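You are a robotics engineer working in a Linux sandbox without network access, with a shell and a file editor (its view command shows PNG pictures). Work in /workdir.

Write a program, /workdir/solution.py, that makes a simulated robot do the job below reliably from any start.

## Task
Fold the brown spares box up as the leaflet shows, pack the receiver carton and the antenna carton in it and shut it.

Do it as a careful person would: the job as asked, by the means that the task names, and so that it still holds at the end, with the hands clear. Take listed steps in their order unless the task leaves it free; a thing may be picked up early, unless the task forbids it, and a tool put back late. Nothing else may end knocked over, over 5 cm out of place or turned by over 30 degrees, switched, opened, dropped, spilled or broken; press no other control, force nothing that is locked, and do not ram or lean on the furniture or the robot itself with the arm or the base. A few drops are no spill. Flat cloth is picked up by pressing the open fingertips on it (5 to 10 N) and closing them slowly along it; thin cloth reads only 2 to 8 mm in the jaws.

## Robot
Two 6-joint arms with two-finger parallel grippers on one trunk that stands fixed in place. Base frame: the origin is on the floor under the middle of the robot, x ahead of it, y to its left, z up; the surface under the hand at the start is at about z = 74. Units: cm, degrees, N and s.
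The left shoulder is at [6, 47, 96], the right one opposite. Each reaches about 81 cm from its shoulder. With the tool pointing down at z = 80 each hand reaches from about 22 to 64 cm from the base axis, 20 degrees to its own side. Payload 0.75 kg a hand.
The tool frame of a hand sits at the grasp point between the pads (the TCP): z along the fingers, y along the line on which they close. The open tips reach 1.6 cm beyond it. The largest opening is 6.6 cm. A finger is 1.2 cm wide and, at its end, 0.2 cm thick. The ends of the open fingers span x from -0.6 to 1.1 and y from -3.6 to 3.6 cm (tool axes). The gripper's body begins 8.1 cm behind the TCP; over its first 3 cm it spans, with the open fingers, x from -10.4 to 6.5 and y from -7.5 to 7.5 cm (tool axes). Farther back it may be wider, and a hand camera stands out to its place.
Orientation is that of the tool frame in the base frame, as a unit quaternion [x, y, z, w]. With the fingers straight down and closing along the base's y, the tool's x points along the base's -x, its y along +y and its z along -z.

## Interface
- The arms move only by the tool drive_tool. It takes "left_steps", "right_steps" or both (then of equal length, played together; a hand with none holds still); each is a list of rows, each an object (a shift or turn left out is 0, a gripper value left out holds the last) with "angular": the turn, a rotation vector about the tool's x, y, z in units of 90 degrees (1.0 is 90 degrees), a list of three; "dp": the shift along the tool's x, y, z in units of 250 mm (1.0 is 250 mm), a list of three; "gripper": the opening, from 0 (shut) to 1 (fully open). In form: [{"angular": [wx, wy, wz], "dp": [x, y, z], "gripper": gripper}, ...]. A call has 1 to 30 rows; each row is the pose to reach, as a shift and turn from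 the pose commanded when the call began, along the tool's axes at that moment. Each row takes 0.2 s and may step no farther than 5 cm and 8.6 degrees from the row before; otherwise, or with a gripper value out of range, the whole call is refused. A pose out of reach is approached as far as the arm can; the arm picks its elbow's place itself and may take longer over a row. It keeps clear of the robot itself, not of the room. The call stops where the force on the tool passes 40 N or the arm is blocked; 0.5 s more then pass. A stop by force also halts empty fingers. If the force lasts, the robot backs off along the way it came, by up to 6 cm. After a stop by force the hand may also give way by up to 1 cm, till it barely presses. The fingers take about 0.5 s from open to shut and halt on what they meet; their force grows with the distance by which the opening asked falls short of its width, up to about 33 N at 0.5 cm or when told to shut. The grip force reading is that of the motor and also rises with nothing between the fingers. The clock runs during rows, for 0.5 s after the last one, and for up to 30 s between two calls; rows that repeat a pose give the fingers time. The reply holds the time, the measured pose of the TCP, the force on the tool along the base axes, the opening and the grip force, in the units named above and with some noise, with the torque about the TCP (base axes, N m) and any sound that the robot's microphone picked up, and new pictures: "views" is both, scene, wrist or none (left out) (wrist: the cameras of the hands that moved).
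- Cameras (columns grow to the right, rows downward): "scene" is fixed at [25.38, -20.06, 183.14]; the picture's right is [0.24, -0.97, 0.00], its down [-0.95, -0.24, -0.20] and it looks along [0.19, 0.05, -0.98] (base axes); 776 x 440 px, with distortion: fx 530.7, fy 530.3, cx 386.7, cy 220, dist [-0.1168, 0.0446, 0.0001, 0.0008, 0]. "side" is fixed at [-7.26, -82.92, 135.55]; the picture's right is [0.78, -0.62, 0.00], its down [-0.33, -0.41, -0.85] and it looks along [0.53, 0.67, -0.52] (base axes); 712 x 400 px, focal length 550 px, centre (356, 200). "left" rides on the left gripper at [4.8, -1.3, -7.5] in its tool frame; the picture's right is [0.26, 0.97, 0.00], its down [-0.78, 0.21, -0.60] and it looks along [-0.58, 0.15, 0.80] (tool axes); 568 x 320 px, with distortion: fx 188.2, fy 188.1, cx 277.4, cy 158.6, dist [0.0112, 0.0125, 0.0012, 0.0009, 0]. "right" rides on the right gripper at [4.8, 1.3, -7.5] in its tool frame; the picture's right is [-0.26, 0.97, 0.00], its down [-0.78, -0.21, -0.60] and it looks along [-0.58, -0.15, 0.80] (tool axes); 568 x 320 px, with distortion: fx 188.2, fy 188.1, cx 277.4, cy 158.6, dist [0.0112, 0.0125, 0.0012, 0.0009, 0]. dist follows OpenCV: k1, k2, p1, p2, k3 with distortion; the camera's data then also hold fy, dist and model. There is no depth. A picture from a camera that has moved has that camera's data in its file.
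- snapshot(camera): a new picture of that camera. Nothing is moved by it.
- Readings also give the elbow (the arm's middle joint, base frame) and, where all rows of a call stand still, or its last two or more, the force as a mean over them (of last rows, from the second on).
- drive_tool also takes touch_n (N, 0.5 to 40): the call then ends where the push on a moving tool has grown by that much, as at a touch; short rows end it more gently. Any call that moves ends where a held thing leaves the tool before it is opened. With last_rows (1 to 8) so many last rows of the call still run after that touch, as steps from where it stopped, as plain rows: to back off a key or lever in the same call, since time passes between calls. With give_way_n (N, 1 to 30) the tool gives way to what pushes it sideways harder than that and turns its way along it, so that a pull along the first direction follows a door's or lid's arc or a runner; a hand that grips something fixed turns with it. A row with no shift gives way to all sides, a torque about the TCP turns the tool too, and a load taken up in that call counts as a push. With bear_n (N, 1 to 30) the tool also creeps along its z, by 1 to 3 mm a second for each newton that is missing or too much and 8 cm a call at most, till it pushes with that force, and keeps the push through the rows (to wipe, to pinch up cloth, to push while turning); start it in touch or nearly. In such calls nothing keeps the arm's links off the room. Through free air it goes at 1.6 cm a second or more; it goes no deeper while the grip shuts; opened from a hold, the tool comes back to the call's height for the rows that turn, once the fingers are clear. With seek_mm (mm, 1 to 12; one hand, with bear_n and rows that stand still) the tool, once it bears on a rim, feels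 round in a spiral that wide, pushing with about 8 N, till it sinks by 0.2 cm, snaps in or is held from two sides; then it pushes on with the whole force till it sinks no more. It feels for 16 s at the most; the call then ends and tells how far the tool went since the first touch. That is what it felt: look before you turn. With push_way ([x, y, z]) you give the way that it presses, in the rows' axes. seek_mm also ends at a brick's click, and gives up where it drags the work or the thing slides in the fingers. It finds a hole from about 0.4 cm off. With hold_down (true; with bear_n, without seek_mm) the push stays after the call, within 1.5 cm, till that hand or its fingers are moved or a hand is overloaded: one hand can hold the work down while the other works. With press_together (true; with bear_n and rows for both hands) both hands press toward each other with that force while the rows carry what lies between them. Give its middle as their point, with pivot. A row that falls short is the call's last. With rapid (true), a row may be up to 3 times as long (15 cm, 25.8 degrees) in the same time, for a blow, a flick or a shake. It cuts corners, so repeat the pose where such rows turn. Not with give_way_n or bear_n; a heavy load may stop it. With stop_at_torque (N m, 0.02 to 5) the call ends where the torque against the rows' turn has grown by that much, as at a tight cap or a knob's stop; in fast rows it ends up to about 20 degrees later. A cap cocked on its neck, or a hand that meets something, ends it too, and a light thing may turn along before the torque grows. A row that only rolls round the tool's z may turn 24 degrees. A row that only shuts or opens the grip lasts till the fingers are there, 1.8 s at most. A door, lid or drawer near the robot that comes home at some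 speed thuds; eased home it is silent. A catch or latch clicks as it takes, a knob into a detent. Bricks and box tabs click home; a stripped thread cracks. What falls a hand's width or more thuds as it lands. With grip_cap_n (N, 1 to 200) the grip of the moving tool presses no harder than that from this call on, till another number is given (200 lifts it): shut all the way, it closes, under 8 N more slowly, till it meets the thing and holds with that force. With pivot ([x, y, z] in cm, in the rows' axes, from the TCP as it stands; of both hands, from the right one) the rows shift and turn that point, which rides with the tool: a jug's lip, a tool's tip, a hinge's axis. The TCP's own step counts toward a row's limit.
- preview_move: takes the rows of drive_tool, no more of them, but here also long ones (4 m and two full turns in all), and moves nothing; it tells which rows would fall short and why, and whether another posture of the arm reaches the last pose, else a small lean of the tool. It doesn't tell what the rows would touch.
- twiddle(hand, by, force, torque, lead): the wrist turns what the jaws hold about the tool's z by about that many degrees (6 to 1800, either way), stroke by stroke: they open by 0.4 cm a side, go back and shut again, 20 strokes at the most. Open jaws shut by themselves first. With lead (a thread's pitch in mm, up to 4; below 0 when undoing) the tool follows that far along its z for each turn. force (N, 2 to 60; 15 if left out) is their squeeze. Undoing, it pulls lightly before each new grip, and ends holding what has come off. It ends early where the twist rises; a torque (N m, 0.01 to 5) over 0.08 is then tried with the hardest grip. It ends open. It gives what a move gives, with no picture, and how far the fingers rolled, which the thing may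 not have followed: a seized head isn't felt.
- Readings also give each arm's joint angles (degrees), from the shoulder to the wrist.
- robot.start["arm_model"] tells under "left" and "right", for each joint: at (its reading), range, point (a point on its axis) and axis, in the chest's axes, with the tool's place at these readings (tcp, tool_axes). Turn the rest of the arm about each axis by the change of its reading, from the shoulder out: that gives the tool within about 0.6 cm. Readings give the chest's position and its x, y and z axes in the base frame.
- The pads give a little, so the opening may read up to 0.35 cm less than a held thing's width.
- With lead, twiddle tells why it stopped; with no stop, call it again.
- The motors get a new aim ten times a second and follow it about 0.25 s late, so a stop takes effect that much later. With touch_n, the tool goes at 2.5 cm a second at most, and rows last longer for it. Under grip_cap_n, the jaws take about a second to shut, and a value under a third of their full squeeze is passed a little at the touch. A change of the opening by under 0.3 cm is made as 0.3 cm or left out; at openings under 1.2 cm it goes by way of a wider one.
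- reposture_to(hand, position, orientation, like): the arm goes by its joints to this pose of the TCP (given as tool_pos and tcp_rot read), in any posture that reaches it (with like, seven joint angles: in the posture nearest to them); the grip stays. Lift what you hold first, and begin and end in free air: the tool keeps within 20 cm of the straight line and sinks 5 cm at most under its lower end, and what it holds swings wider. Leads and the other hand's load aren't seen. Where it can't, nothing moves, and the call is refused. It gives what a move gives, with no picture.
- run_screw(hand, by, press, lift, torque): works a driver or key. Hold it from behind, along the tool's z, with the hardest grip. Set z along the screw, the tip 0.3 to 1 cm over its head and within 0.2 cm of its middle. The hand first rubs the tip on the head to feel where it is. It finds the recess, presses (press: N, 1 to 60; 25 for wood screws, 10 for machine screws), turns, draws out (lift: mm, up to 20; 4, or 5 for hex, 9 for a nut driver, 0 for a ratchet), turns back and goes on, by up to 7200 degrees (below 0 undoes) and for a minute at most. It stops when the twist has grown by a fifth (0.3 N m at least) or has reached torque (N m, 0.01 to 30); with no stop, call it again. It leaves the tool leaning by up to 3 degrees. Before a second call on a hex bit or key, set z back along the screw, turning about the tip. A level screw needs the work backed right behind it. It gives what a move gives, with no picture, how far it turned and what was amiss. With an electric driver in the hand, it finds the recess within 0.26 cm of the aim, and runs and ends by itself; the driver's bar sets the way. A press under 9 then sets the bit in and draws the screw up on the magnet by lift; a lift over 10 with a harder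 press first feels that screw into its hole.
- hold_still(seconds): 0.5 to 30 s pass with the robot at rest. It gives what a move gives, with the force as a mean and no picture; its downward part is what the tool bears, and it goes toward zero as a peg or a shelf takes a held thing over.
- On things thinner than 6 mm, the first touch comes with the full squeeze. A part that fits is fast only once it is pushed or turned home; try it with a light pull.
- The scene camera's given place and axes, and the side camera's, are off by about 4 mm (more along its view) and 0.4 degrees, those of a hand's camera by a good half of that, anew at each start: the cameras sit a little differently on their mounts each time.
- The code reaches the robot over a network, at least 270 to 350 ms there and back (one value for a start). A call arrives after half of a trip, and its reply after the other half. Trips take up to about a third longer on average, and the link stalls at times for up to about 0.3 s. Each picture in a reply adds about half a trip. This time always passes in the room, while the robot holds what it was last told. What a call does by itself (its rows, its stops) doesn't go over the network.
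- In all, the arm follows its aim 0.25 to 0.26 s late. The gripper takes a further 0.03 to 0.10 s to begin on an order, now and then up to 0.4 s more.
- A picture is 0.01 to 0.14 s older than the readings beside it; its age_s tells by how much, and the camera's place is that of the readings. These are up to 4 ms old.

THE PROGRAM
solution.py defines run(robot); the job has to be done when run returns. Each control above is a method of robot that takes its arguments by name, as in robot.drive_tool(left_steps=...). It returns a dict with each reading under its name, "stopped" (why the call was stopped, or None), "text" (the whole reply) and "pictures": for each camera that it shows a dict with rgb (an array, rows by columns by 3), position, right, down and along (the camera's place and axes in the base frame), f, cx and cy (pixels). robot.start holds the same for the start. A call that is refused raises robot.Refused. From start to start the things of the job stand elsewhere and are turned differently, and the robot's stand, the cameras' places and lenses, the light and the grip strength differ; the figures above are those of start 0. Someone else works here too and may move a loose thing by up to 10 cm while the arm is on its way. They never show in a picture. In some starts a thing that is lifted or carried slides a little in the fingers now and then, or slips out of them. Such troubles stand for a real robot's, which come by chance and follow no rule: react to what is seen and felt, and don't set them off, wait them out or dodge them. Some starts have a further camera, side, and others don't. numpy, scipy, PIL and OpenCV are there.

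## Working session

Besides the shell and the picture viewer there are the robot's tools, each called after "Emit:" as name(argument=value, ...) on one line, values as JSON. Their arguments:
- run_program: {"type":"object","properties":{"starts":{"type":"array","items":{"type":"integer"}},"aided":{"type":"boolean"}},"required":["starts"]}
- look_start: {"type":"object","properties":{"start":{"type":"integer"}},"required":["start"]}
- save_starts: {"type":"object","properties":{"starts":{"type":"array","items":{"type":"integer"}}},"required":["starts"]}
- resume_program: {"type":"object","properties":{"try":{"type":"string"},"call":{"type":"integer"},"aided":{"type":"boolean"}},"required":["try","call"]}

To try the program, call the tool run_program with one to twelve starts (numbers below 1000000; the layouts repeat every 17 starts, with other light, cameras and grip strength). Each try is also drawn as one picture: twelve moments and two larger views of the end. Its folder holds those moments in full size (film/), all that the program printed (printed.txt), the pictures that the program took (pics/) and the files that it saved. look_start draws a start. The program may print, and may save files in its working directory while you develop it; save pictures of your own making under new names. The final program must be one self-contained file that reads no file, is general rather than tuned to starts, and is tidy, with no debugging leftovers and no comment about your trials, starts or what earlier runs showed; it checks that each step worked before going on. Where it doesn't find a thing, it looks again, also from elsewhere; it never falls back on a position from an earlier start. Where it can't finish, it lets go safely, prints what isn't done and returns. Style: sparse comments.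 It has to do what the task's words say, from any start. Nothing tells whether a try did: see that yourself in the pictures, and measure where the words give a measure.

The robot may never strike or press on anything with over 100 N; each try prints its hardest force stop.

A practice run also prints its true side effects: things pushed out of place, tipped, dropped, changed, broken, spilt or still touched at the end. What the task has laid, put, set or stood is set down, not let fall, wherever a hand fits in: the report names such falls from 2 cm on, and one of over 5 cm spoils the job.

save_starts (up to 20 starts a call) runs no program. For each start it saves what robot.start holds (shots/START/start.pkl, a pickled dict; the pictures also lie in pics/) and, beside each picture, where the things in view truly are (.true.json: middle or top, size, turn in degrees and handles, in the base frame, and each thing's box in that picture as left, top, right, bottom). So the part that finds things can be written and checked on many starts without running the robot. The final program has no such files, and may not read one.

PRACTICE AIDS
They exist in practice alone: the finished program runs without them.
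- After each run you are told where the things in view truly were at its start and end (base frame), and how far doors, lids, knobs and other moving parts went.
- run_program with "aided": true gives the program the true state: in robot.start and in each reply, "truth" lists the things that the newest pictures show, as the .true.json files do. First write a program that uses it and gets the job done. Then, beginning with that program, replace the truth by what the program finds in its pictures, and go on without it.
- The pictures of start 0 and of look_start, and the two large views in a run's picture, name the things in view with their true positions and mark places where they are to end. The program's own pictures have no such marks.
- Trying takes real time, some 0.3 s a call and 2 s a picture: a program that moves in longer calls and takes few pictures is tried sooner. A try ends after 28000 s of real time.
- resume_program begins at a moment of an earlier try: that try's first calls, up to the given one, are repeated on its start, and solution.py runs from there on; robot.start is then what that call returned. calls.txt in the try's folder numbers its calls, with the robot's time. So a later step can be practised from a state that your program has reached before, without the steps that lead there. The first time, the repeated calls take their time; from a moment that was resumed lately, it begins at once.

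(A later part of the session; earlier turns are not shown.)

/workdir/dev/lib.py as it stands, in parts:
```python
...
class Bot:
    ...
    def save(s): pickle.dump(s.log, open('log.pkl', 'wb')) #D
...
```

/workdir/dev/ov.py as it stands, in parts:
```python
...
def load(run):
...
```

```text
truly, parts that move: brown spares box right front ear turns from 90 (shut) to 0 (open) degrees: -0 at the start, -1.8 to 150.1 on the way, 89.6 at the end; brown spares box right side turns from 90 (shut) to 0 (open) degrees: -0 at the start, -0 to 135.3 on the way, 89.6 at the end; brown spares box front wall turns from 90 (shut) to 0 (open) degrees: -0 at the start, -0.2 to 90.5 on the way, 89.5 at the end; brown spares box wall top turns from 90 (shut) to 0 (open) degrees: -0 at the start, -0.1 to 89.3 on the way, 89.3 at the end; brown spares box inner wall turns from 90 (shut) to 0 (open) degrees: -0 at the start, -0 to 108.9 on the way, 90 at the end; brown spares box right back ear turns from 90 (shut) to 0 (open) degrees: 0 at the start, -1.8 to 164.2 on the way, 89.5 at the end; brown spares box back wall turns from 90 (shut) to 0 (open) degrees: -0 at the start, -0 to 90.4 on the way, 87.9 at the end; brown spares box left front ear turns from 90 (shut) to 0 (open) degrees: -0 at the start, -2.6 to 141 on the way, 89.6 at the end
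Trouble (fold the far wing in): the card slipped out of the pinch
Trouble (pack the receiver carton): the receiver carton is not in the jaws
The box is folded, packed and shut.

start 3412: the program ran to its end; ended at 1791 s after 736 calls; force stops 0; side effects: none; picture: runs/080_start3412/film.png
truly, at the start (base frame, cm): brown spares box middle [33.3, -8.1, 74.1], turned 145.0 degrees; receiver carton middle [25.2, 24.2, 74.8], turned -62.0 degrees; brown spares box inside top [33.2, -8.2, 74.3], turned 145.0 degrees; antenna carton middle [36.9, 29.8, 74.8], turned 119.0 degrees; brown spares box right side middle [24.2, -1.8, 74.1], turned to -0.0 degrees (shut 90.0, open 0.0); brown spares box right front ear middle [30.6, 7.4, 74.1], turned to -0.0 degrees (shut 90.0, open 0.0); brown spares box front wall middle [39.8, 1.4, 74.1], turned to -0.0 degrees (shut 90.0, open 0.0); brown spares box right back ear middle [17.8, -11.1, 74.1], turned to 0.0 degrees (shut 90.0, open 0.0); brown spares box wall top middle [41.7, 4.0, 74.1], turned to -0.0 degrees (shut 90.0, open 0.0); grey cell spacer middle [44.0, 48.5, 75.0], turned -90.0 degrees; brown spares box back wall middle [26.7, -17.6, 74.1], turned to -0.0 degrees (shut 90.0, open 0.0); brown spares box inner wall middle [43.5, 6.6, 74.1], turned to -0.0 degrees (shut 90.0, open 0.0); brown spares box left side middle [42.3, -14.4, 74.1], turned to -0.0 degrees (shut 90.0, open 0.0); blue pack lid middle [52.7, 48.5, 75.7], turned -90.0 degrees; brown spares box left front ear middle [48.7, -5.1, 74.1], turned to -0.0 degrees (shut 90.0, open 0.0); brown spares box left back ear middle [35.9, -23.6, 74.1], turned to 0.0 degrees (shut 90.0, open 0.0)
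truly, at the end (base frame, cm): brown spares box middle [39.7, 8.8, 74.1], turned 176.0 degrees; receiver carton middle [39.0, 5.7, 75.1], turned -2.0 degrees; antenna carton middle [39.3, 11.7, 75.1], turned 176.0 degrees; grey cell spacer middle [44.0, 48.5, 75.0], turned -90.0 degrees; orange t-shirt middle [38.3, -67.2, 78.0], its own corners (two of the hem, then the upper outer ends) [[39.3, -55.5, 74.2], [40.2, -68.3, 74.2], [27.9, -57.1, 74.2], [45.4, -59.9, 74.1]], the middle of its top edge [35.9, -80.6, 74.5], 13% lying open; brown spares box wall top middle [40.2, 17.2, 79.9], turned to 79.1 degrees (shut 90.0, open 0.0); brown spares box right front ear middle [35.0, 17.5, 77.0], turned to 89.6 degrees (shut 90.0, open 0.0); blue pack lid middle [52.7, 48.5, 75.7], turned -90.0 degrees; brown spares box front wall middle [40.3, 17.5, 77.0], turned to 89.6 degrees (shut 90.0, open 0.0); brown spares box inner wall middle [40.2, 16.8, 77.2], turned to 100.0 degrees (shut 90.0, open 0.0); brown spares box lid flap middle [40.2, 16.3, 77.1], turned to 86.4 degrees (shut 90.0, open 0.0); brown spares box left front ear middle [45.5, 16.8, 77.0], turned to 89.6 degrees (shut 90.0, open 0.0); cell holder middle [46.0, 67.0, 79.4], turned -90.0 degrees; brown spares box right side middle [31.6, 9.3, 77.0], turned to 89.5 degrees (shut 90.0, open 0.0); orange fuse middle [59.7, 49.5, 75.9], turned -90.0 degrees; brown spares box right lid wing middle [32.0, 8.9, 77.4], turned to 88.2 degrees (shut 90.0, open 0.0)
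truly, parts that move: brown spares box right side turns from 90 (shut) to 0 (open) degrees: -0 at the start, -0 to 134.4 on the way, 89.5 at the end; brown spares box right front ear turns from 90 (shut) to 0 (open) degrees: -0 at the start, -0.4 to 150.6 on the way, 89.6 at the end; brown spares box front wall turns from 90 (shut) to 0 (open) degrees: -0 at the start, -0.2 to 90.6 on the way, 89.6 at the end; brown spares box right back ear turns from 90 (shut) to 0 (open) degrees: 0 at the start, -0.4 to 164.1 on the way, 90 at the end; brown spares box wall top turns from 90 (shut) to 0 (open) degrees: -0 at the start, -0.1 to 80.6 on the way, 79.1 at the end; brown spares box back wall turns from 90 (shut) to 0 (open) degrees: -0 at the start, -0.3 to 90.4 on the way, 87.9 at the end; brown spares box inner wall turns from 90 (shut) to 0 (open) degrees: -0 at the start, -0.1 to 120.2 on the way, 100 at the end; brown spares box left side turns from 90 (shut) to 0 (open) degrees: -0 at the start, -0 to 129.4 on the way, 89.5 at the end
Trouble (fold the far wing in): the card slipped out of the pinch
The box is folded, packed and shut.

start 3413: the program ran to its end; ended at 1728 s after 691 calls; force stops 0; side effects: none; picture: runs/080_start3413/film.png
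truly, at the start (base frame, cm): brown spares box middle [42.0, -10.6, 74.1], turned 151.0 degrees; receiver carton middle [38.2, 15.1, 74.8], turned 54.0 degrees; brown spares box inside top [41.9, -10.8, 74.3], turned 151.0 degrees; antenna carton middle [61.6, 17.6, 74.8], turned -127.0 degrees; brown spares box right front ear middle [37.7, 4.5, 74.1], turned to -0.0 degrees (shut 90.0, open 0.0); brown spares box right back ear middle [26.9, -15.2, 74.1], turned to 0.0 degrees (shut 90.0, open 0.0); brown spares box back wall middle [36.5, -20.7, 74.1], turned to -0.0 degrees (shut 90.0, open 0.0); brown spares box right side middle [32.3, -5.3, 74.1], turned to -0.0 degrees (shut 90.0, open 0.0); brown spares box inner wall middle [50.6, 5.1, 74.1], turned to -0.0 degrees (shut 90.0, open 0.0); brown spares box wall top middle [49.0, 2.3, 74.1], turned to -0.0 degrees (shut 90.0, open 0.0); brown spares box right lid wing middle [22.3, -25.9, 74.1], turned to -0.0 degrees (shut 90.0, open 0.0); brown spares box lid middle [31.2, -30.4, 74.1], turned to 0.0 degrees (shut 90.0, open 0.0); brown spares box front wall middle [47.5, -0.5, 74.1], turned to -0.0 degrees (shut 90.0, open 0.0); brown spares box left back ear middle [46.3, -25.8, 74.1], turned to 0.0 degrees (shut 90.0, open 0.0); brown spares box left side middle [51.7, -15.9, 74.1], turned to -0.0 degrees (shut 90.0, open 0.0); grey cell spacer middle [59.0, 33.5, 75.0], turned -90.0 degrees
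truly, at the end (base frame, cm): brown spares box middle [38.9, 7.8, 74.1], turned 178.0 degrees; receiver carton middle [38.5, 4.5, 75.1], turned 178.0 degrees; brown spares box inside top [38.9, 7.7, 74.3], turned 178.0 degrees; antenna carton middle [38.7, 10.6, 75.1], turned 178.0 degrees; brown spares box wall top middle [39.2, 16.2, 79.9], turned to 89.7 degrees (shut 90.0, open 0.0); brown spares box right front ear middle [34.0, 16.4, 77.0], turned to 89.6 degrees (shut 90.0, open 0.0); brown spares box front wall middle [39.2, 16.5, 77.0], turned to 89.5 degrees (shut 90.0, open 0.0); brown spares box inner wall middle [39.2, 15.8, 77.0], turned to 89.6 degrees (shut 90.0, open 0.0); brown spares box lid flap middle [39.2, 15.3, 76.9], turned to 85.8 degrees (shut 90.0, open 0.0); brown spares box left front ear middle [44.4, 16.0, 77.0], turned to 89.6 degrees (shut 90.0, open 0.0); brown spares box right side middle [30.7, 8.1, 77.0], turned to 89.6 degrees (shut 90.0, open 0.0); brown spares box right lid wing middle [31.1, 7.7, 77.3], turned to 88.8 degrees (shut 90.0, open 0.0); grey cell spacer middle [59.0, 33.5, 75.0], turned -90.0 degrees; brown spares box lid middle [38.9, 7.1, 79.6], turned to 94.1 degrees (shut 90.0, open 0.0); cell holder middle [61.0, 52.0, 79.4], turned -90.0 degrees
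truly, parts that move: brown spares box right front ear turns from 90 (shut) to 0 (open) degrees: -0 at the start, -1 to 150.1 on the way, 89.6 at the end; brown spares box right back ear turns from 90 (shut) to 0 (open) degrees: 0 at the start, -1 to 160.7 on the way, 89.5 at the end; brown spares box back wall turns from 90 (shut) to 0 (open) degrees: -0 at the start, -0.1 to 90.4 on the way, 87.9 at the end; brown spares box right side turns from 90 (shut) to 0 (open) degrees: -0 at the start, -0 to 134.7 on the way, 89.6 at the end; brown spares box inner wall turns from 90 (shut) to 0 (open) degrees: -0 at the start, -0 to 111.3 on the way, 89.6 at the end; brown spares box wall top turns from 90 (shut) to 0 (open) degrees: -0 at the start, -0.1 to 96.9 on the way, 89.7 at the end; brown spares box right lid wing turns from 90 (shut) to 0 (open) degrees: -0 at the start, -0 to 161.3 on the way, 88.8 at the end; brown spares box lid turns from 90 (shut) to 0 (open) degrees: 0 at the start, -2.4 to 94.1 on the way, 94.1 at the end
The box is folded, packed and shut.

start 3414: the program ran to its end; ended at 1737 s after 686 calls; force stops 0; side effects: none; picture: runs/080_start3414/film.png
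truly, at the start (base frame, cm): brown spares box middle [34.6, -10.9, 74.1], turned 158.0 degrees; receiver carton middle [28.8, 16.6, 74.8], turned 61.0 degrees; brown spares box inside top [34.5, -11.0, 74.3], turned 158.0 degrees; antenna carton middle [42.6, 17.2, 74.8], turned 126.0 degrees; brown spares box left side middle [44.8, -15.0, 74.1], turned to -0.0 degrees (shut 90.0, open 0.0); brown spares box back wall middle [30.3, -21.5, 74.1], turned to -0.0 degrees (shut 90.0, open 0.0); brown spares box left back ear middle [40.5, -25.4, 74.1], turned to 0.0 degrees (shut 90.0, open 0.0); brown spares box right front ear middle [28.7, 3.7, 74.1], turned to -0.0 degrees (shut 90.0, open 0.0); brown spares box inner wall middle [41.4, 5.7, 74.1], turned to -0.0 degrees (shut 90.0, open 0.0); brown spares box wall top middle [40.2, 2.8, 74.1], turned to -0.0 degrees (shut 90.0, open 0.0); brown spares box right side middle [24.4, -6.7, 74.1], turned to -0.0 degrees (shut 90.0, open 0.0); brown spares box right back ear middle [20.2, -17.1, 74.1], turned to 0.0 degrees (shut 90.0, open 0.0); brown spares box left front ear middle [49.1, -4.6, 74.1], turned to -0.0 degrees (shut 90.0, open 0.0); brown spares box front wall middle [39.0, -0.2, 74.1], turned to -0.0 degrees (shut 90.0, open 0.0); brown spares box lid middle [26.1, -31.7, 74.1], turned to -0.0 degrees (shut 90.0, open 0.0); brown spares box left lid wing middle [35.2, -35.8, 74.1], turned to 0.0 degrees (shut 90.0, open 0.0)
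truly, at the end (base frame, cm): brown spares box middle [38.8, 8.6, 74.1], turned 177.0 degrees; receiver carton middle [38.1, 5.3, 75.1], turned 177.0 degrees; antenna carton middle [38.7, 11.2, 75.1], turned 177.0 degrees; brown spares box wall top middle [39.3, 16.9, 79.8], turned to 91.6 degrees (shut 90.0, open 0.0); grey cell spacer middle [49.0, 33.5, 75.0], turned -90.0 degrees; cell holder middle [51.0, 52.0, 79.4], turned -90.0 degrees; brown spares box front wall middle [39.3, 17.2, 77.0], turned to 89.5 degrees (shut 90.0, open 0.0); brown spares box inner wall middle [39.2, 16.5, 77.0], turned to 87.7 degrees (shut 90.0, open 0.0); brown spares box lid flap middle [39.2, 16.1, 76.8], turned to 85.5 degrees (shut 90.0, open 0.0); brown spares box left front ear middle [44.5, 16.6, 77.0], turned to 89.6 degrees (shut 90.0, open 0.0); blue pack lid middle [57.7, 33.5, 75.7], turned -90.0 degrees; lithium cell middle [48.5, 68.7, 77.9], turned 90.0 degrees; brown spares box right side middle [30.6, 9.0, 77.0], turned to 89.7 degrees (shut 90.0, open 0.0); brown spares box right lid wing middle [31.1, 8.5, 77.3], turned to 89.7 degrees (shut 90.0, open 0.0); gold thumb nut middle [59.2, 45.8, 74.6], turned -90.0 degrees; brown spares box lid middle [38.8, 7.8, 79.5], turned to 94.3 degrees (shut 90.0, open 0.0)
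truly, parts that move: brown spares box left side turns from 90 (shut) to 0 (open) degrees: -0 at the start, -0 to 134.8 on the way, 89.7 at the end; brown spares box back wall turns from 90 (shut) to 0 (open) degrees: -0 at the start, -0 to 90.4 on the way, 87.9 at the end; brown spares box left back ear turns from 90 (shut) to 0 (open) degrees: 0 at the start, -1.1 to 158.3 on the way, 89.5 at the end; brown spares box right front ear turns from 90 (shut) to 0 (open) degrees: -0 at the start, -0.1 to 152.3 on the way, 89.6 at the end; brown spares box inner wall turns from 90 (shut) to 0 (open) degrees: -0 at the start, -0 to 108.4 on the way, 87.7 at the end; brown spares box wall top turns from 90 (shut) to 0 (open) degrees: -0 at the start, -0.1 to 97.7 on the way, 91.6 at the end; brown spares box right side turns from 90 (shut) to 0 (open) degrees: -0 at the start, -0 to 134.1 on the way, 89.7 at the end; brown spares box right back ear turns from 90 (shut) to 0 (open) degrees: 0 at the start, -0.1 to 164.4 on the way, 89.9 at the end
The box is folded, packed and shut.

start 3415: the program ran to its end; ended at 1755 s after 697 calls; force stops 0; side effects: none; picture: runs/080_start3415/film.png
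truly, at the start (base frame, cm): brown spares box middle [38.8, -27.4, 74.1], turned 165.0 degrees; receiver carton middle [31.3, 11.1, 74.8], turned 61.0 degrees; brown spares box inside top [38.7, -27.6, 74.3], turned 165.0 degrees; antenna carton middle [44.9, 13.2, 74.8], turned 51.0 degrees; brown spares box front wall middle [41.7, -16.3, 74.1], turned to -0.0 degrees (shut 90.0, open 0.0); brown spares box right front ear middle [30.9, -13.8, 74.1], turned to -0.0 degrees (shut 90.0, open 0.0); brown spares box right side middle [28.1, -24.7, 74.1], turned to -0.0 degrees (shut 90.0, open 0.0); brown spares box wall top middle [42.5, -13.2, 74.1], turned to -0.0 degrees (shut 90.0, open 0.0); brown spares box inner wall middle [43.3, -10.2, 74.1], turned to -0.0 degrees (shut 90.0, open 0.0); brown spares box left front ear middle [52.2, -19.3, 74.1], turned to -0.0 degrees (shut 90.0, open 0.0); brown spares box left side middle [49.4, -30.2, 74.1], turned to -0.0 degrees (shut 90.0, open 0.0); brown spares box back wall middle [35.9, -38.6, 74.1], turned to -0.0 degrees (shut 90.0, open 0.0); brown spares box right back ear middle [25.3, -35.6, 74.1], turned to 0.0 degrees (shut 90.0, open 0.0); brown spares box left back ear middle [46.6, -41.1, 74.1], turned to 0.0 degrees (shut 90.0, open 0.0); box leaflet middle [68.5, -13.5, 87.3], turned -72.0 degrees; grey cell spacer middle [49.0, 33.5, 75.0], turned -90.0 degrees
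truly, at the end (base frame, cm): brown spares box middle [38.9, 8.5, 74.1], turned 177.0 degrees; receiver carton middle [38.5, 5.4, 75.1], turned 177.0 degrees; brown spares box inside top [38.9, 8.3, 74.3], turned 177.0 degrees; antenna carton middle [38.6, 11.3, 75.1], turned 177.0 degrees; brown spares box wall top middle [39.3, 16.8, 79.9], turned to 90.5 degrees (shut 90.0, open 0.0); grey cell spacer middle [49.0, 33.5, 75.0], turned -90.0 degrees; brown spares box right front ear middle [34.1, 17.1, 77.0], turned to 89.6 degrees (shut 90.0, open 0.0); cell holder middle [51.0, 52.0, 79.4], turned -90.0 degrees; brown spares box front wall middle [39.4, 17.1, 77.0], turned to 89.5 degrees (shut 90.0, open 0.0); brown spares box inner wall middle [39.3, 16.4, 77.0], turned to 88.8 degrees (shut 90.0, open 0.0); brown spares box lid flap middle [39.3, 16.0, 77.0], turned to 86.0 degrees (shut 90.0, open 0.0); brown spares box left front ear middle [44.6, 16.5, 77.0], turned to 89.6 degrees (shut 90.0, open 0.0); blue pack lid middle [57.7, 33.5, 75.7], turned -90.0 degrees; brown spares box right side middle [30.7, 8.9, 77.0], turned to 89.5 degrees (shut 90.0, open 0.0); brown spares box right lid wing middle [31.1, 8.4, 77.4], turned to 88.5 degrees (shut 90.0, open 0.0); lithium cell middle [48.5, 68.7, 77.9], turned 90.0 degrees
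truly, parts that move: brown spares box front wall turns from 90 (shut) to 0 (open) degrees: -0 at the start, -0.2 to 90.5 on the way, 89.5 at the end; brown spares box right front ear turns from 90 (shut) to 0 (open) degrees: -0 at the start, -2.9 to 147.4 on the way, 89.6 at the end; brown spares box right side turns from 90 (shut) to 0 (open) degrees: -0 at the start, -0 to 135.9 on the way, 89.5 at the end; brown spares box wall top turns from 90 (shut) to 0 (open) degrees: -0 at the start, -0.1 to 97.6 on the way, 90.5 at the end; brown spares box inner wall turns from 90 (shut) to 0 (open) degrees: -0 at the start, -0 to 99.9 on the way, 88.8 at the end; brown spares box left front ear turns from 90 (shut) to 0 (open) degrees: -0 at the start, -0.1 to 146 on the way, 89.6 at the end; brown spares box left side turns from 90 (shut) to 0 (open) degrees: -0 at the start, -0 to 134.1 on the way, 89.5 at the end; brown spares box back wall turns from 90 (shut) to 0 (open) degrees: -0 at the start, -0.2 to 90.4 on the way, 87.9 at the end
Trouble (put the receiver carton aside): the receiver carton is not in the jaws
The box is folded, packed and shut.

start 3416: the program ran to its end; ended at 1725 s after 685 calls; force stops 0; side effects: none; picture: runs/080_start3416/film.png
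truly, at the start (base frame, cm): brown spares box middle [35.4, -11.6, 74.1], turned 152.0 degrees; receiver carton middle [29.6, 16.3, 74.8], turned -32.0 degrees; brown spares box inside top [35.3, -11.7, 74.3], turned 152.0 degrees; antenna carton middle [41.7, 23.9, 74.8], turned -109.0 degrees; brown spares box back wall middle [30.0, -21.8, 74.1], turned to -0.0 degrees (shut 90.0, open 0.0); brown spares box right side middle [25.6, -6.5, 74.1], turned to -0.0 degrees (shut 90.0, open 0.0); brown spares box left side middle [45.1, -16.7, 74.1], turned to -0.0 degrees (shut 90.0, open 0.0); brown spares box right back ear middle [20.4, -16.5, 74.1], turned to 0.0 degrees (shut 90.0, open 0.0); brown spares box front wall middle [40.7, -1.4, 74.1], turned to -0.0 degrees (shut 90.0, open 0.0); brown spares box left back ear middle [39.9, -26.7, 74.1], turned to 0.0 degrees (shut 90.0, open 0.0); brown spares box right front ear middle [30.9, 3.5, 74.1], turned to -0.0 degrees (shut 90.0, open 0.0); brown spares box wall top middle [42.2, 1.4, 74.1], turned to -0.0 degrees (shut 90.0, open 0.0); brown spares box inner wall middle [43.7, 4.2, 74.1], turned to -0.0 degrees (shut 90.0, open 0.0); brown spares box left front ear middle [50.4, -6.7, 74.1], turned to -0.0 degrees (shut 90.0, open 0.0); brown spares box lid middle [24.9, -31.5, 74.1], turned to -0.0 degrees (shut 90.0, open 0.0); brown spares box right lid wing middle [16.0, -27.2, 74.1], turned to 0.0 degrees (shut 90.0, open 0.0)
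truly, at the end (base frame, cm): brown spares box middle [39.3, 8.0, 74.1], turned 178.0 degrees; receiver carton middle [38.8, 4.6, 75.1], turned 0.0 degrees; brown spares box inside top [39.3, 7.8, 74.3], turned 178.0 degrees; antenna carton middle [38.8, 10.7, 75.1], turned -2.0 degrees; grey cell spacer middle [49.0, 43.5, 75.0], turned -90.0 degrees; brown spares box wall top middle [39.6, 16.4, 79.9], turned to 89.7 degrees (shut 90.0, open 0.0); brown spares box right front ear middle [34.3, 16.5, 77.0], turned to 89.6 degrees (shut 90.0, open 0.0); brown spares box front wall middle [39.6, 16.7, 77.0], turned to 89.5 degrees (shut 90.0, open 0.0); brown spares box inner wall middle [39.6, 16.0, 77.0], turned to 89.6 degrees (shut 90.0, open 0.0); brown spares box lid flap middle [39.5, 15.5, 77.0], turned to 86.2 degrees (shut 90.0, open 0.0); orange t-shirt middle [43.3, -72.2, 78.0], its own corners (two of the hem, then the upper outer ends) [[44.3, -60.5, 74.2], [45.2, -73.3, 74.2], [32.9, -62.1, 74.2], [50.4, -64.9, 74.1]], the middle of its top edge [40.9, -85.6, 74.5], 13% lying open; brown spares box left front ear middle [44.8, 16.2, 77.0], turned to 89.6 degrees (shut 90.0, open 0.0); blue pack lid middle [57.7, 43.5, 75.7], turned -90.0 degrees; cell holder middle [51.0, 62.0, 79.4], turned -90.0 degrees; brown spares box right side middle [31.2, 8.3, 77.0], turned to 89.5 degrees (shut 90.0, open 0.0); brown spares box right lid wing middle [31.6, 7.8, 77.4], turned to 88.7 degrees (shut 90.0, open 0.0)
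truly, parts that move: brown spares box back wall turns from 90 (shut) to 0 (open) degrees: -0 at the start, -0.1 to 90.4 on the way, 87.9 at the end; brown spares box right side turns from 90 (shut) to 0 (open) degrees: -0 at the start, -0 to 135.7 on the way, 89.5 at the end; brown spares box left side turns from 90 (shut) to 0 (open) degrees: -0 at the start, -0 to 134.2 on the way, 89.5 at the end; brown spares box right back ear turns from 90 (shut) to 0 (open) degrees: 0 at the start, -2.5 to 162.8 on the way, 89.5 at the end; brown spares box front wall turns from 90 (shut) to 0 (open) degrees: -0 at the start, -0.5 to 90.5 on the way, 89.5 at the end; brown spares box left back ear turns from 90 (shut) to 0 (open) degrees: 0 at the start, -0.1 to 158.7 on the way, 89.5 at the end; brown spares box right front ear turns from 90 (shut) to 0 (open) degrees: -0 at the start, -2.5 to 147.3 on the way, 89.6 at the end; brown spares box wall top turns from 90 (shut) to 0 (open) degrees: -0 at the start, -0.2 to 97.9 on the way, 89.7 at the end
The box is folded, packed and shut.

start 3417: the program ran to its end; ended at 1619 s after 646 calls; force stops 0; side effects: none; picture: runs/080_start3417/film.png
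truly, at the start (base frame, cm): brown spares box middle [45.5, -20.2, 74.1], turned -155.0 degrees; receiver carton middle [38.4, 13.5, 74.8], turned 153.0 degrees; brown spares box inside top [45.5, -20.3, 74.3], turned -155.0 degrees; antenna carton middle [53.7, 14.5, 74.8], turned 139.0 degrees; brown spares box right front ear middle [30.7, -14.6, 74.1], turned to -0.0 degrees (shut 90.0, open 0.0); brown spares box front wall middle [40.6, -9.7, 74.1], turned to -0.0 degrees (shut 90.0, open 0.0); brown spares box right side middle [35.5, -24.9, 74.1], turned to -0.0 degrees (shut 90.0, open 0.0); brown spares box wall top middle [39.2, -6.9, 74.1], turned to -0.0 degrees (shut 90.0, open 0.0); brown spares box inner wall middle [37.9, -4.0, 74.1], turned to -0.0 degrees (shut 90.0, open 0.0); brown spares box left front ear middle [50.7, -5.3, 74.1], turned to -0.0 degrees (shut 90.0, open 0.0); brown spares box left side middle [55.5, -15.5, 74.1], turned to -0.0 degrees (shut 90.0, open 0.0); brown spares box right back ear middle [40.3, -35.0, 74.1], turned to 0.0 degrees (shut 90.0, open 0.0); brown spares box back wall middle [50.4, -30.6, 74.1], turned to -0.0 degrees (shut 90.0, open 0.0); brown spares box left back ear middle [60.2, -25.7, 74.1], turned to 0.0 degrees (shut 90.0, open 0.0); lithium cell middle [58.5, 68.7, 77.9], turned 90.0 degrees; lithium cell middle [58.5, 73.5, 77.9], turned 90.0 degrees
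truly, at the end (base frame, cm): brown spares box middle [39.1, 7.7, 74.1], turned -176.0 degrees; receiver carton middle [38.8, 4.5, 75.1], turned -176.0 degrees; brown spares box inside top [39.1, 7.5, 74.3], turned -176.0 degrees; antenna carton middle [38.5, 10.3, 75.1], turned -176.0 degrees; brown spares box wall top middle [38.5, 16.0, 79.8], turned to 92.5 degrees (shut 90.0, open 0.0); brown spares box right front ear middle [33.3, 15.6, 77.0], turned to 89.6 degrees (shut 90.0, open 0.0); brown spares box front wall middle [38.5, 16.3, 77.0], turned to 89.5 degrees (shut 90.0, open 0.0); brown spares box inner wall middle [38.5, 15.6, 77.0], turned to 86.7 degrees (shut 90.0, open 0.0); brown spares box lid flap middle [38.6, 15.2, 76.9], turned to 85.8 degrees (shut 90.0, open 0.0); brown spares box left front ear middle [43.7, 16.4, 77.0], turned to 89.6 degrees (shut 90.0, open 0.0); grey cell spacer middle [59.0, 33.5, 75.0], turned -90.0 degrees; brown spares box right side middle [31.0, 7.1, 77.0], turned to 89.6 degrees (shut 90.0, open 0.0); brown spares box right lid wing middle [31.4, 6.7, 77.3], turned to 89.3 degrees (shut 90.0, open 0.0); brown spares box lid middle [39.2, 7.0, 79.6], turned to 94.0 degrees (shut 90.0, open 0.0); cell holder middle [61.0, 52.0, 79.4], turned -90.0 degrees
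truly, parts that move: brown spares box right front ear turns from 90 (shut) to 0 (open) degrees: -0 at the start, -4.8 to 141.9 on the way, 89.6 at the end; brown spares box front wall turns from 90 (shut) to 0 (open) degrees: -0 at the start, -0.2 to 90.5 on the way, 89.5 at the end; brown spares box right side turns from 90 (shut) to 0 (open) degrees: -0 at the start, -0 to 137.1 on the way, 89.6 at the end; brown spares box wall top turns from 90 (shut) to 0 (open) degrees: -0 at the start, -0.1 to 97.7 on the way, 92.5 at the end; brown spares box inner wall turns from 90 (shut) to 0 (open) degrees: -0 at the start, -0 to 109.8 on the way, 86.7 at the end; brown spares box left front ear turns from 90 (shut) to 0 (open) degrees: -0 at the start, -1 to 148.9 on the way, 89.6 at the end; brown spares box left side turns from 90 (shut) to 0 (open) degrees: -0 at the start, -0 to 134.7 on the way, 89.5 at the end; brown spares box right back ear turns from 90 (shut) to 0 (open) degrees: 0 at the start, -4.8 to 162.9 on the way, 89.5 at the end
The box is folded, packed and shut.

start 3421: the program ran to its end; ended at 1838 s after 717 calls; force stops 0; side effects: none; picture: runs/080_start3421/film.png
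truly, at the start (base frame, cm): brown spares box middle [47.3, -31.6, 74.2], turned 166.0 degrees; receiver carton middle [34.9, 8.1, 74.8], turned -129.0 degrees; brown spares box inside top [47.2, -31.7, 74.3], turned 166.0 degrees; antenna carton middle [45.0, 4.9, 74.8], turned 84.0 degrees; brown spares box back wall middle [44.4, -42.7, 74.2], turned to 0.0 degrees (shut 90.0, open 0.0); brown spares box right back ear middle [33.8, -39.7, 74.1], turned to 0.0 degrees (shut 90.0, open 0.0); brown spares box right side middle [36.6, -28.8, 74.1], turned to -0.0 degrees (shut 90.0, open 0.0); brown spares box left back ear middle [55.1, -45.2, 74.1], turned to 0.0 degrees (shut 90.0, open 0.0); brown spares box lid middle [41.7, -53.4, 74.2], turned to -0.0 degrees (shut 90.0, open 0.0); brown spares box left side middle [58.0, -34.3, 74.1], turned to -0.0 degrees (shut 90.0, open 0.0); brown spares box right lid wing middle [32.0, -51.2, 74.2], turned to 0.0 degrees (shut 90.0, open 0.0); brown spares box left lid wing middle [51.2, -56.2, 74.2], turned to 0.0 degrees (shut 90.0, open 0.0); brown spares box front wall middle [50.2, -20.4, 74.1], turned to -0.0 degrees (shut 90.0, open 0.0); brown spares box right front ear middle [39.4, -17.9, 74.2], turned to -0.0 degrees (shut 90.0, open 0.0); brown spares box wall top middle [51.0, -17.3, 74.1], turned to 0.0 degrees (shut 90.0, open 0.0); brown spares box left front ear middle [60.7, -23.4, 74.2], turned to -0.0 degrees (shut 90.0, open 0.0)
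truly, at the end (base frame, cm): brown spares box middle [39.1, 8.1, 74.1], turned -179.0 degrees; receiver carton middle [38.7, 4.8, 75.1], turned 2.0 degrees; brown spares box inside top [39.1, 8.0, 74.3], turned -179.0 degrees; antenna carton middle [38.5, 11.0, 75.1], turned -179.0 degrees; brown spares box wall top middle [38.9, 16.5, 79.9], turned to 83.7 degrees (shut 90.0, open 0.0); brown spares box right front ear middle [33.7, 16.4, 77.0], turned to 89.6 degrees (shut 90.0, open 0.0); brown spares box front wall middle [38.9, 16.8, 77.0], turned to 89.5 degrees (shut 90.0, open 0.0); brown spares box inner wall middle [38.9, 16.1, 77.1], turned to 95.5 degrees (shut 90.0, open 0.0); brown spares box lid flap middle [39.0, 15.7, 77.0], turned to 86.1 degrees (shut 90.0, open 0.0); cell holder middle [56.0, 47.0, 79.4], turned -90.0 degrees; brown spares box left front ear middle [44.2, 16.6, 77.0], turned to 89.6 degrees (shut 90.0, open 0.0); grey cell spacer middle [54.0, 28.5, 75.0], turned -90.0 degrees; lithium cell middle [53.5, 63.7, 77.9], turned 90.0 degrees; brown spares box right side middle [30.9, 8.0, 77.0], turned to 89.6 degrees (shut 90.0, open 0.0); brown spares box right lid wing middle [31.4, 7.6, 77.4], turned to 89.6 degrees (shut 90.0, open 0.0); brown spares box lid middle [39.1, 7.4, 79.6], turned to 93.8 degrees (shut 90.0, open 0.0)
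truly, parts that move: brown spares box back wall turns from 90 (shut) to 0 (open) degrees: 0 at the start, -0.5 to 90.4 on the way, 87.9 at the end; brown spares box right back ear turns from 90 (shut) to 0 (open) degrees: 0 at the start, -4.4 to 165.8 on the way, 89.5 at the end; brown spares box right side turns from 90 (shut) to 0 (open) degrees: -0 at the start, -0 to 136.9 on the way, 89.6 at the end; brown spares box left back ear turns from 90 (shut) to 0 (open) degrees: 0 at the start, 0 to 162.5 on the way, 89.5 at the end; brown spares box lid turns from 90 (shut) to 0 (open) degrees: -0 at the start, -2.5 to 93.8 on the way, 93.8 at the end; brown spares box left side turns from 90 (shut) to 0 (open) degrees: -0 at the start, -0 to 130.8 on the way, 89.5 at the end; brown spares box right lid wing turns from 90 (shut) to 0 (open) degrees: 0 at the start, 0 to 163.3 on the way, 89.6 at the end; brown spares box left lid wing turns from 90 (shut) to 0 (open) degrees: 0 at the start, 0 to 165.4 on the way, 88.9 at the end
The box is folded, packed and shut.
```

```bash
cd /workdir; python3 dev/brief.py 077_start1706 'roll the front' 'square the back' | cut -c1-150; python3 dev/brief.py 077_start1701 'roll the front' 'square the back' | cut -c1-150; ls runs/080_start3411/pics | grep png | tail -32 | tr '\n' ' '; cat runs/080_start3411/printed.txt; sed -n 1,3p runs/080_start3411/calls.txt; grep -hE "(^| )(shut|flush|open|pressed|landed) " runs/07[2-4]*/dbg.txt | grep -E "open" | sed 's/.*|//' | grep -oE "top=[0-9]+ inn=[0-9]+" | tr '\n' ' '
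```

```text
#### /workdir/runs/077_start1706
== [363] roll the front wall over
  left the tool
  [407] NOTE ['heard: click, click']
[418] look 0.84 fro:90 
#### /workdir/runs/077_start1701
== [315] roll the front wall over
  left the tool
  left the tool
  left the tool
  [359] NOTE ['heard: click, click']
[370] look 0.96 fro:90 
558_scene.png 560_scene.png 570_scene.png 572_scene.png 589_scene.png 592_scene.png 611_scene.png 614_scene.png 634_scene.png 636_scene.png 645_scene.png 648_scene.png 663_right.png 668_scene.png 670_left.png 680_scene.png 681_scene.png 683_left.png 686_right.png 688_scene.png 690_left.png 697_scene.png 706_scene.png 707_scene.png 709_left.png 716_scene.png 725_scene.png 726_scene.png 728_scene.png 746_scene.png 754_scene.png 764_left.png Trouble (fold the far wing in): the card slipped out of the pinch
Trouble (pack the receiver carton): the receiver carton is not in the jaws
The box is folded, packed and shut.
1 3.7 s drive_tool
2 7.5 s drive_tool
3 7.8 s snapshot
top=90 inn=89 top=85 inn=94 top=91 inn=88 top=90 inn=89 top=89 inn=90 top=91 inn=88 top=55 inn=77 top=90 inn=90 top=91 inn=88 top=89 inn=90 top=90 inn=89 top=92 inn=87 
```

```bash
cd /workdir; python3 - <<'EOF'
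from PIL import Image,ImageDraw
fs=['668_scene','670_left','680_scene','683_left','686_right','690_left']
W=Image.new('RGB',(568*3,320*2))
for i,f in enumerate(fs):
    im=Image.open(f'runs/080_start3411/pics/{f}.png').convert('RGB').resize((568,320)); ImageDraw.Draw(im).text((4,4),f,fill='red'); W.paste(im,(i%3*568,i//3*320))
W.save('a.png')
EOF
python3 - <<'EOF'
import pickle,numpy as np
L=pickle.load(open('/workdir/runs/077_start1706/log.pkl','rb'))
for i in range(380,418):
    n,a,r=L[i][:3]
    if n=='drive_tool': print(i,'L' if 'left_steps' in a else ' ','R' if 'right_steps' in a else ' ',a.get('grip_cap_n',''),r['left_tool_pos'],r['left_grip_width'],r['left_grasp_force'],r['left_wrist_force'][2],'|',r['right_tool_pos'][2],r['right_wrist_force'][2],r.get('heard') or '')
EOF
```

```text
380   R  [35.62, 18.67, 81.71] 0.0 26.1 2.9 | 78.29 19.0 
381   R  [35.65, 18.7, 81.7] 0.0 25.8 2.5 | 77.73 21.1 
382 L    [42.83, 15.64, 81.97] 5.98 0.1 3.4 | 77.71 20.9 
383 L    [43.06, 11.28, 82.13] 5.98 0.1 3.7 | 77.73 22.1 
384 L    [43.36, 9.74, 81.65] 5.98 0.1 5.1 | 77.72 21.3 
385 L    [43.38, 8.62, 80.85] 4.73 0.9 6.0 | 77.7 20.8 
386 L    [43.29, 8.36, 80.27] 3.94 1.2 6.4 | 77.67 19.3 
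387 L    [43.24, 8.15, 80.0] 3.74 2.6 0.7 | 77.74 0.4 
388 L    [43.24, 8.01, 79.82] 3.67 1.1 6.9 | 77.74 -0.3 
389 L    [42.95, 7.35, 78.7] 4.22 0.1 3.6 | 77.74 0.9 
390 L    [42.8, 7.23, 77.97] 4.15 1.0 3.7 | 77.74 0.4 
391 L    [42.62, 7.6, 77.5] 3.6 0.4 -0.2 | 77.74 1.0 
392 L    [42.5, 7.98, 77.41] 2.72 1.9 -1.6 | 77.74 0.4 
393 L    [42.49, 8.34, 77.33] 2.18 1.9 -0.8 | 77.74 0.1 
394 L    [42.56, 8.73, 77.17] 1.5 0.1 -3.7 | 77.74 -0.5 
395 L    [42.48, 8.9, 77.18] 0.92 3.6 0.2 | 77.73 0.0 
396 L    [42.51, 8.98, 77.19] 0.82 32.7 -0.8 | 77.73 -1.2 
397 L    [42.52, 9.0, 77.21] 0.82 32.3 -0.7 | 77.73 -0.6 
398 L    [42.53, 9.01, 77.22] 0.82 31.6 0.9 | 77.73 0.2 
399   R  [42.51, 9.03, 77.23] 0.82 32.4 -0.4 | 84.89 -5.1 
400   R  [42.53, 9.07, 77.28] 0.82 32.2 -1.2 | 90.98 0.8 
401   R  [42.54, 9.07, 77.31] 0.82 32.8 -0.1 | 92.1 0.5 
402   R  [42.5, 9.12, 77.33] 0.82 33.1 0.9 | 83.42 1.2 
403   R  [42.49, 9.14, 77.36] 0.82 32.8 -1.4 | 82.71 3.4 
404   R  [42.55, 9.18, 77.39] 0.82 32.5 -2.3 | 81.91 4.0 
405   R  [42.57, 9.17, 77.39] 0.82 32.2 -4.5 | 81.66 9.3 
406 L   8 [42.62, 9.21, 77.18] 0.88 9.0 -1.6 | 81.55 10.1 
407 L R  [42.44, 9.28, 76.18] 0.88 5.2 7.5 | 81.41 19.5 click, click
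408   R  [42.39, 9.31, 76.13] 0.92 5.7 7.4 | 81.84 -4.2 
409   R 200 [42.37, 9.35, 76.08] 0.92 5.3 7.0 | 88.2 -2.3 
410   R  [42.36, 9.36, 76.06] 0.88 6.6 8.4 | 93.75 -3.8 
411   R  [42.35, 9.38, 76.05] 0.88 6.5 8.8 | 101.45 2.2 
412   R  [42.35, 9.38, 76.05] 0.88 6.4 8.3 | 101.43 2.2 
413 L    [42.53, 9.41, 76.54] 2.01 0.0 -4.5 | 101.42 0.7 
414 L    [42.74, 8.72, 77.14] 2.99 0.1 1.9 | 101.4 0.6 
415 L    [42.76, 7.67, 77.13] 5.0 0.0 1.8 | 101.39 1.5 
416 L    [42.67, 7.85, 84.51] 5.0 0.1 -3.5 | 101.38 0.5 
417 L    [28.47, 41.74, 101.74] 5.0 0.0 1.2 | 101.37 0.5 
```

View /workdir/a.png

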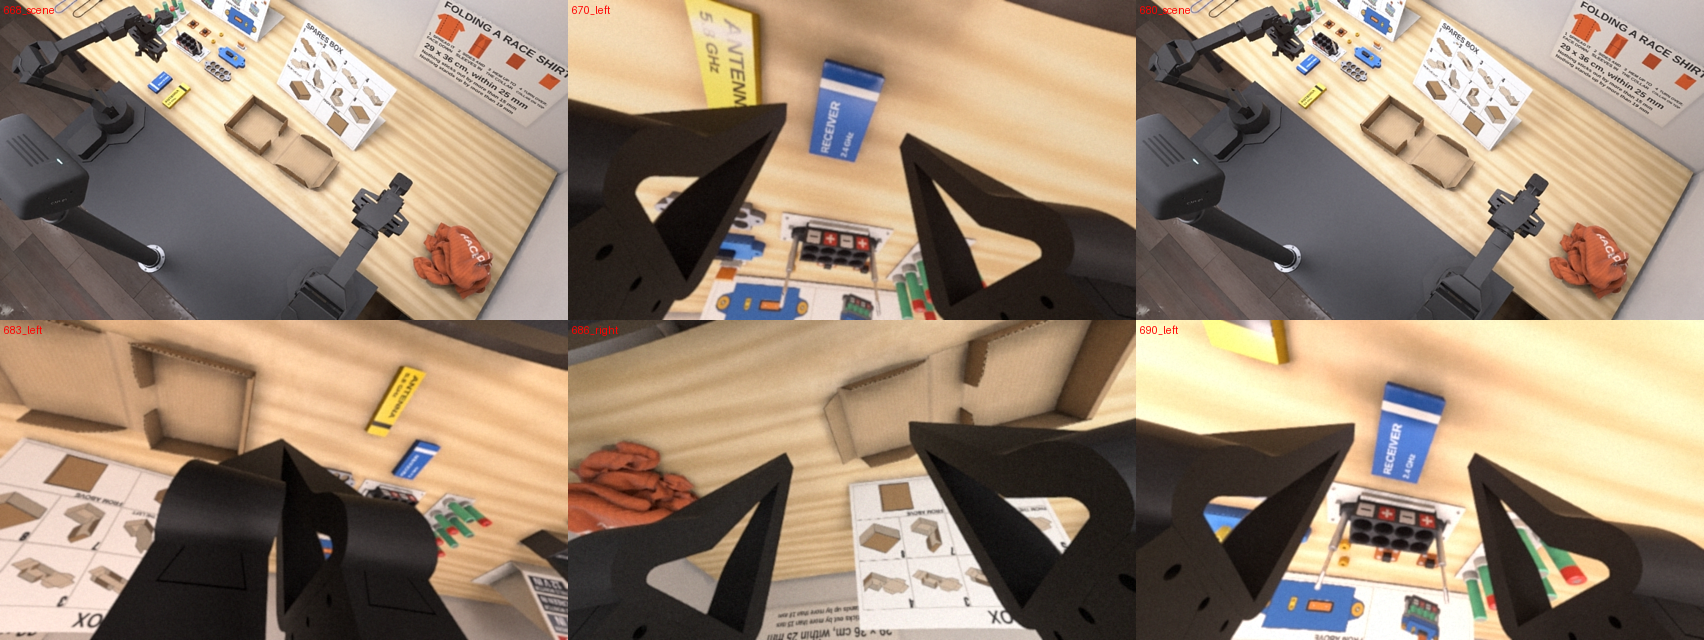

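```bash
cd /workdir; cmp solution.py dev/final_080.py && echo same; grep -n "^def \|^class \|^    def " dev/job.py | head -100
```

```text
same
15:def nearest_yaw(yaw, to): return (yaw - to + 90) % 180 - 90 + to
16:def spring_back(angle):
19:def front_point(a, b, c, d=4.4):
24:def lid_point(a, b=0, d=16.34, c=0, r=0):
29:def guesses(crease):
32:class Job:
34:    def __init__(s, robot):
38:    def inner_x(s):
41:    def park(s): s.L.park(); s.R.park()
42:    def survey(s):
47:    def locate(s):
60:    def look(s, *creases):
69:    def confirm(s):
75:    def angle(s, k): return s.box.fold.get(k, 0)
76:    def expect(s, creases, angle):
80:    def recover(s):
85:    def calibrate(s, every):
102:    def find_carton(s, name):
111:    def approach(s, name):
132:    def fetch(s, name):
143:    def carry(s, place, height):
151:    def drag(s, c, goal):
157:    def set_down(s, place, floor):
165:    def put_back(s):
171:    def put_aside(s, name):
173:    def slide(s, x, y):
184:    def place_box(s, x, y):
189:    def present(s, edge, y):
193:    def lay_out(s):
195:    def square(s):
206:    def pinch(s, H, edge, out, jaws, span, top=42):
235:    def side(s, u):
257:    def start_inner(s):
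260:    def ear(s, H, u, v, start, top):
273:    def ears(s, v):
279:    def raise_front(s):
289:    def stand_front(s):
301:    def front(s):
313:    def brace(s):
321:    def straddle(s, b, c, d, tilt, **more):
325:    def roll(s):
344:    def seat_tabs(s):
357:    def steady(s): s.L.hold((0, -7.3, 6.0), lean(0, -50), 0, 11)
358:    def square_ears(s):
362:    def start_flap(s):
365:    def back(s):
390:    def over(s, hinge, out, jaw, top, tilt, span=4.9):
406:    def hold_lid(s): s.L.hold((0, 16.5, CARD), lean(0, -31, TO_FRONT), force=18)
407:    def wing(s, u):
412:    def flap(s):
422:    def seated(s, name):
427:    def pack(s, name):
434:    def rear(s):
443:    def take_lid(s):
459:    def cup(s, gap, shift=0, **more):
463:    def horn(s, y, z, **more):
466:    def watch_lid(s, doubt=24, camera='scene'):
474:    def tuck(s, again):
489:    def shut(s):
502:    def steps(s):
511:    def attempt(s, what, step, *args):
524:def run(robot):
```

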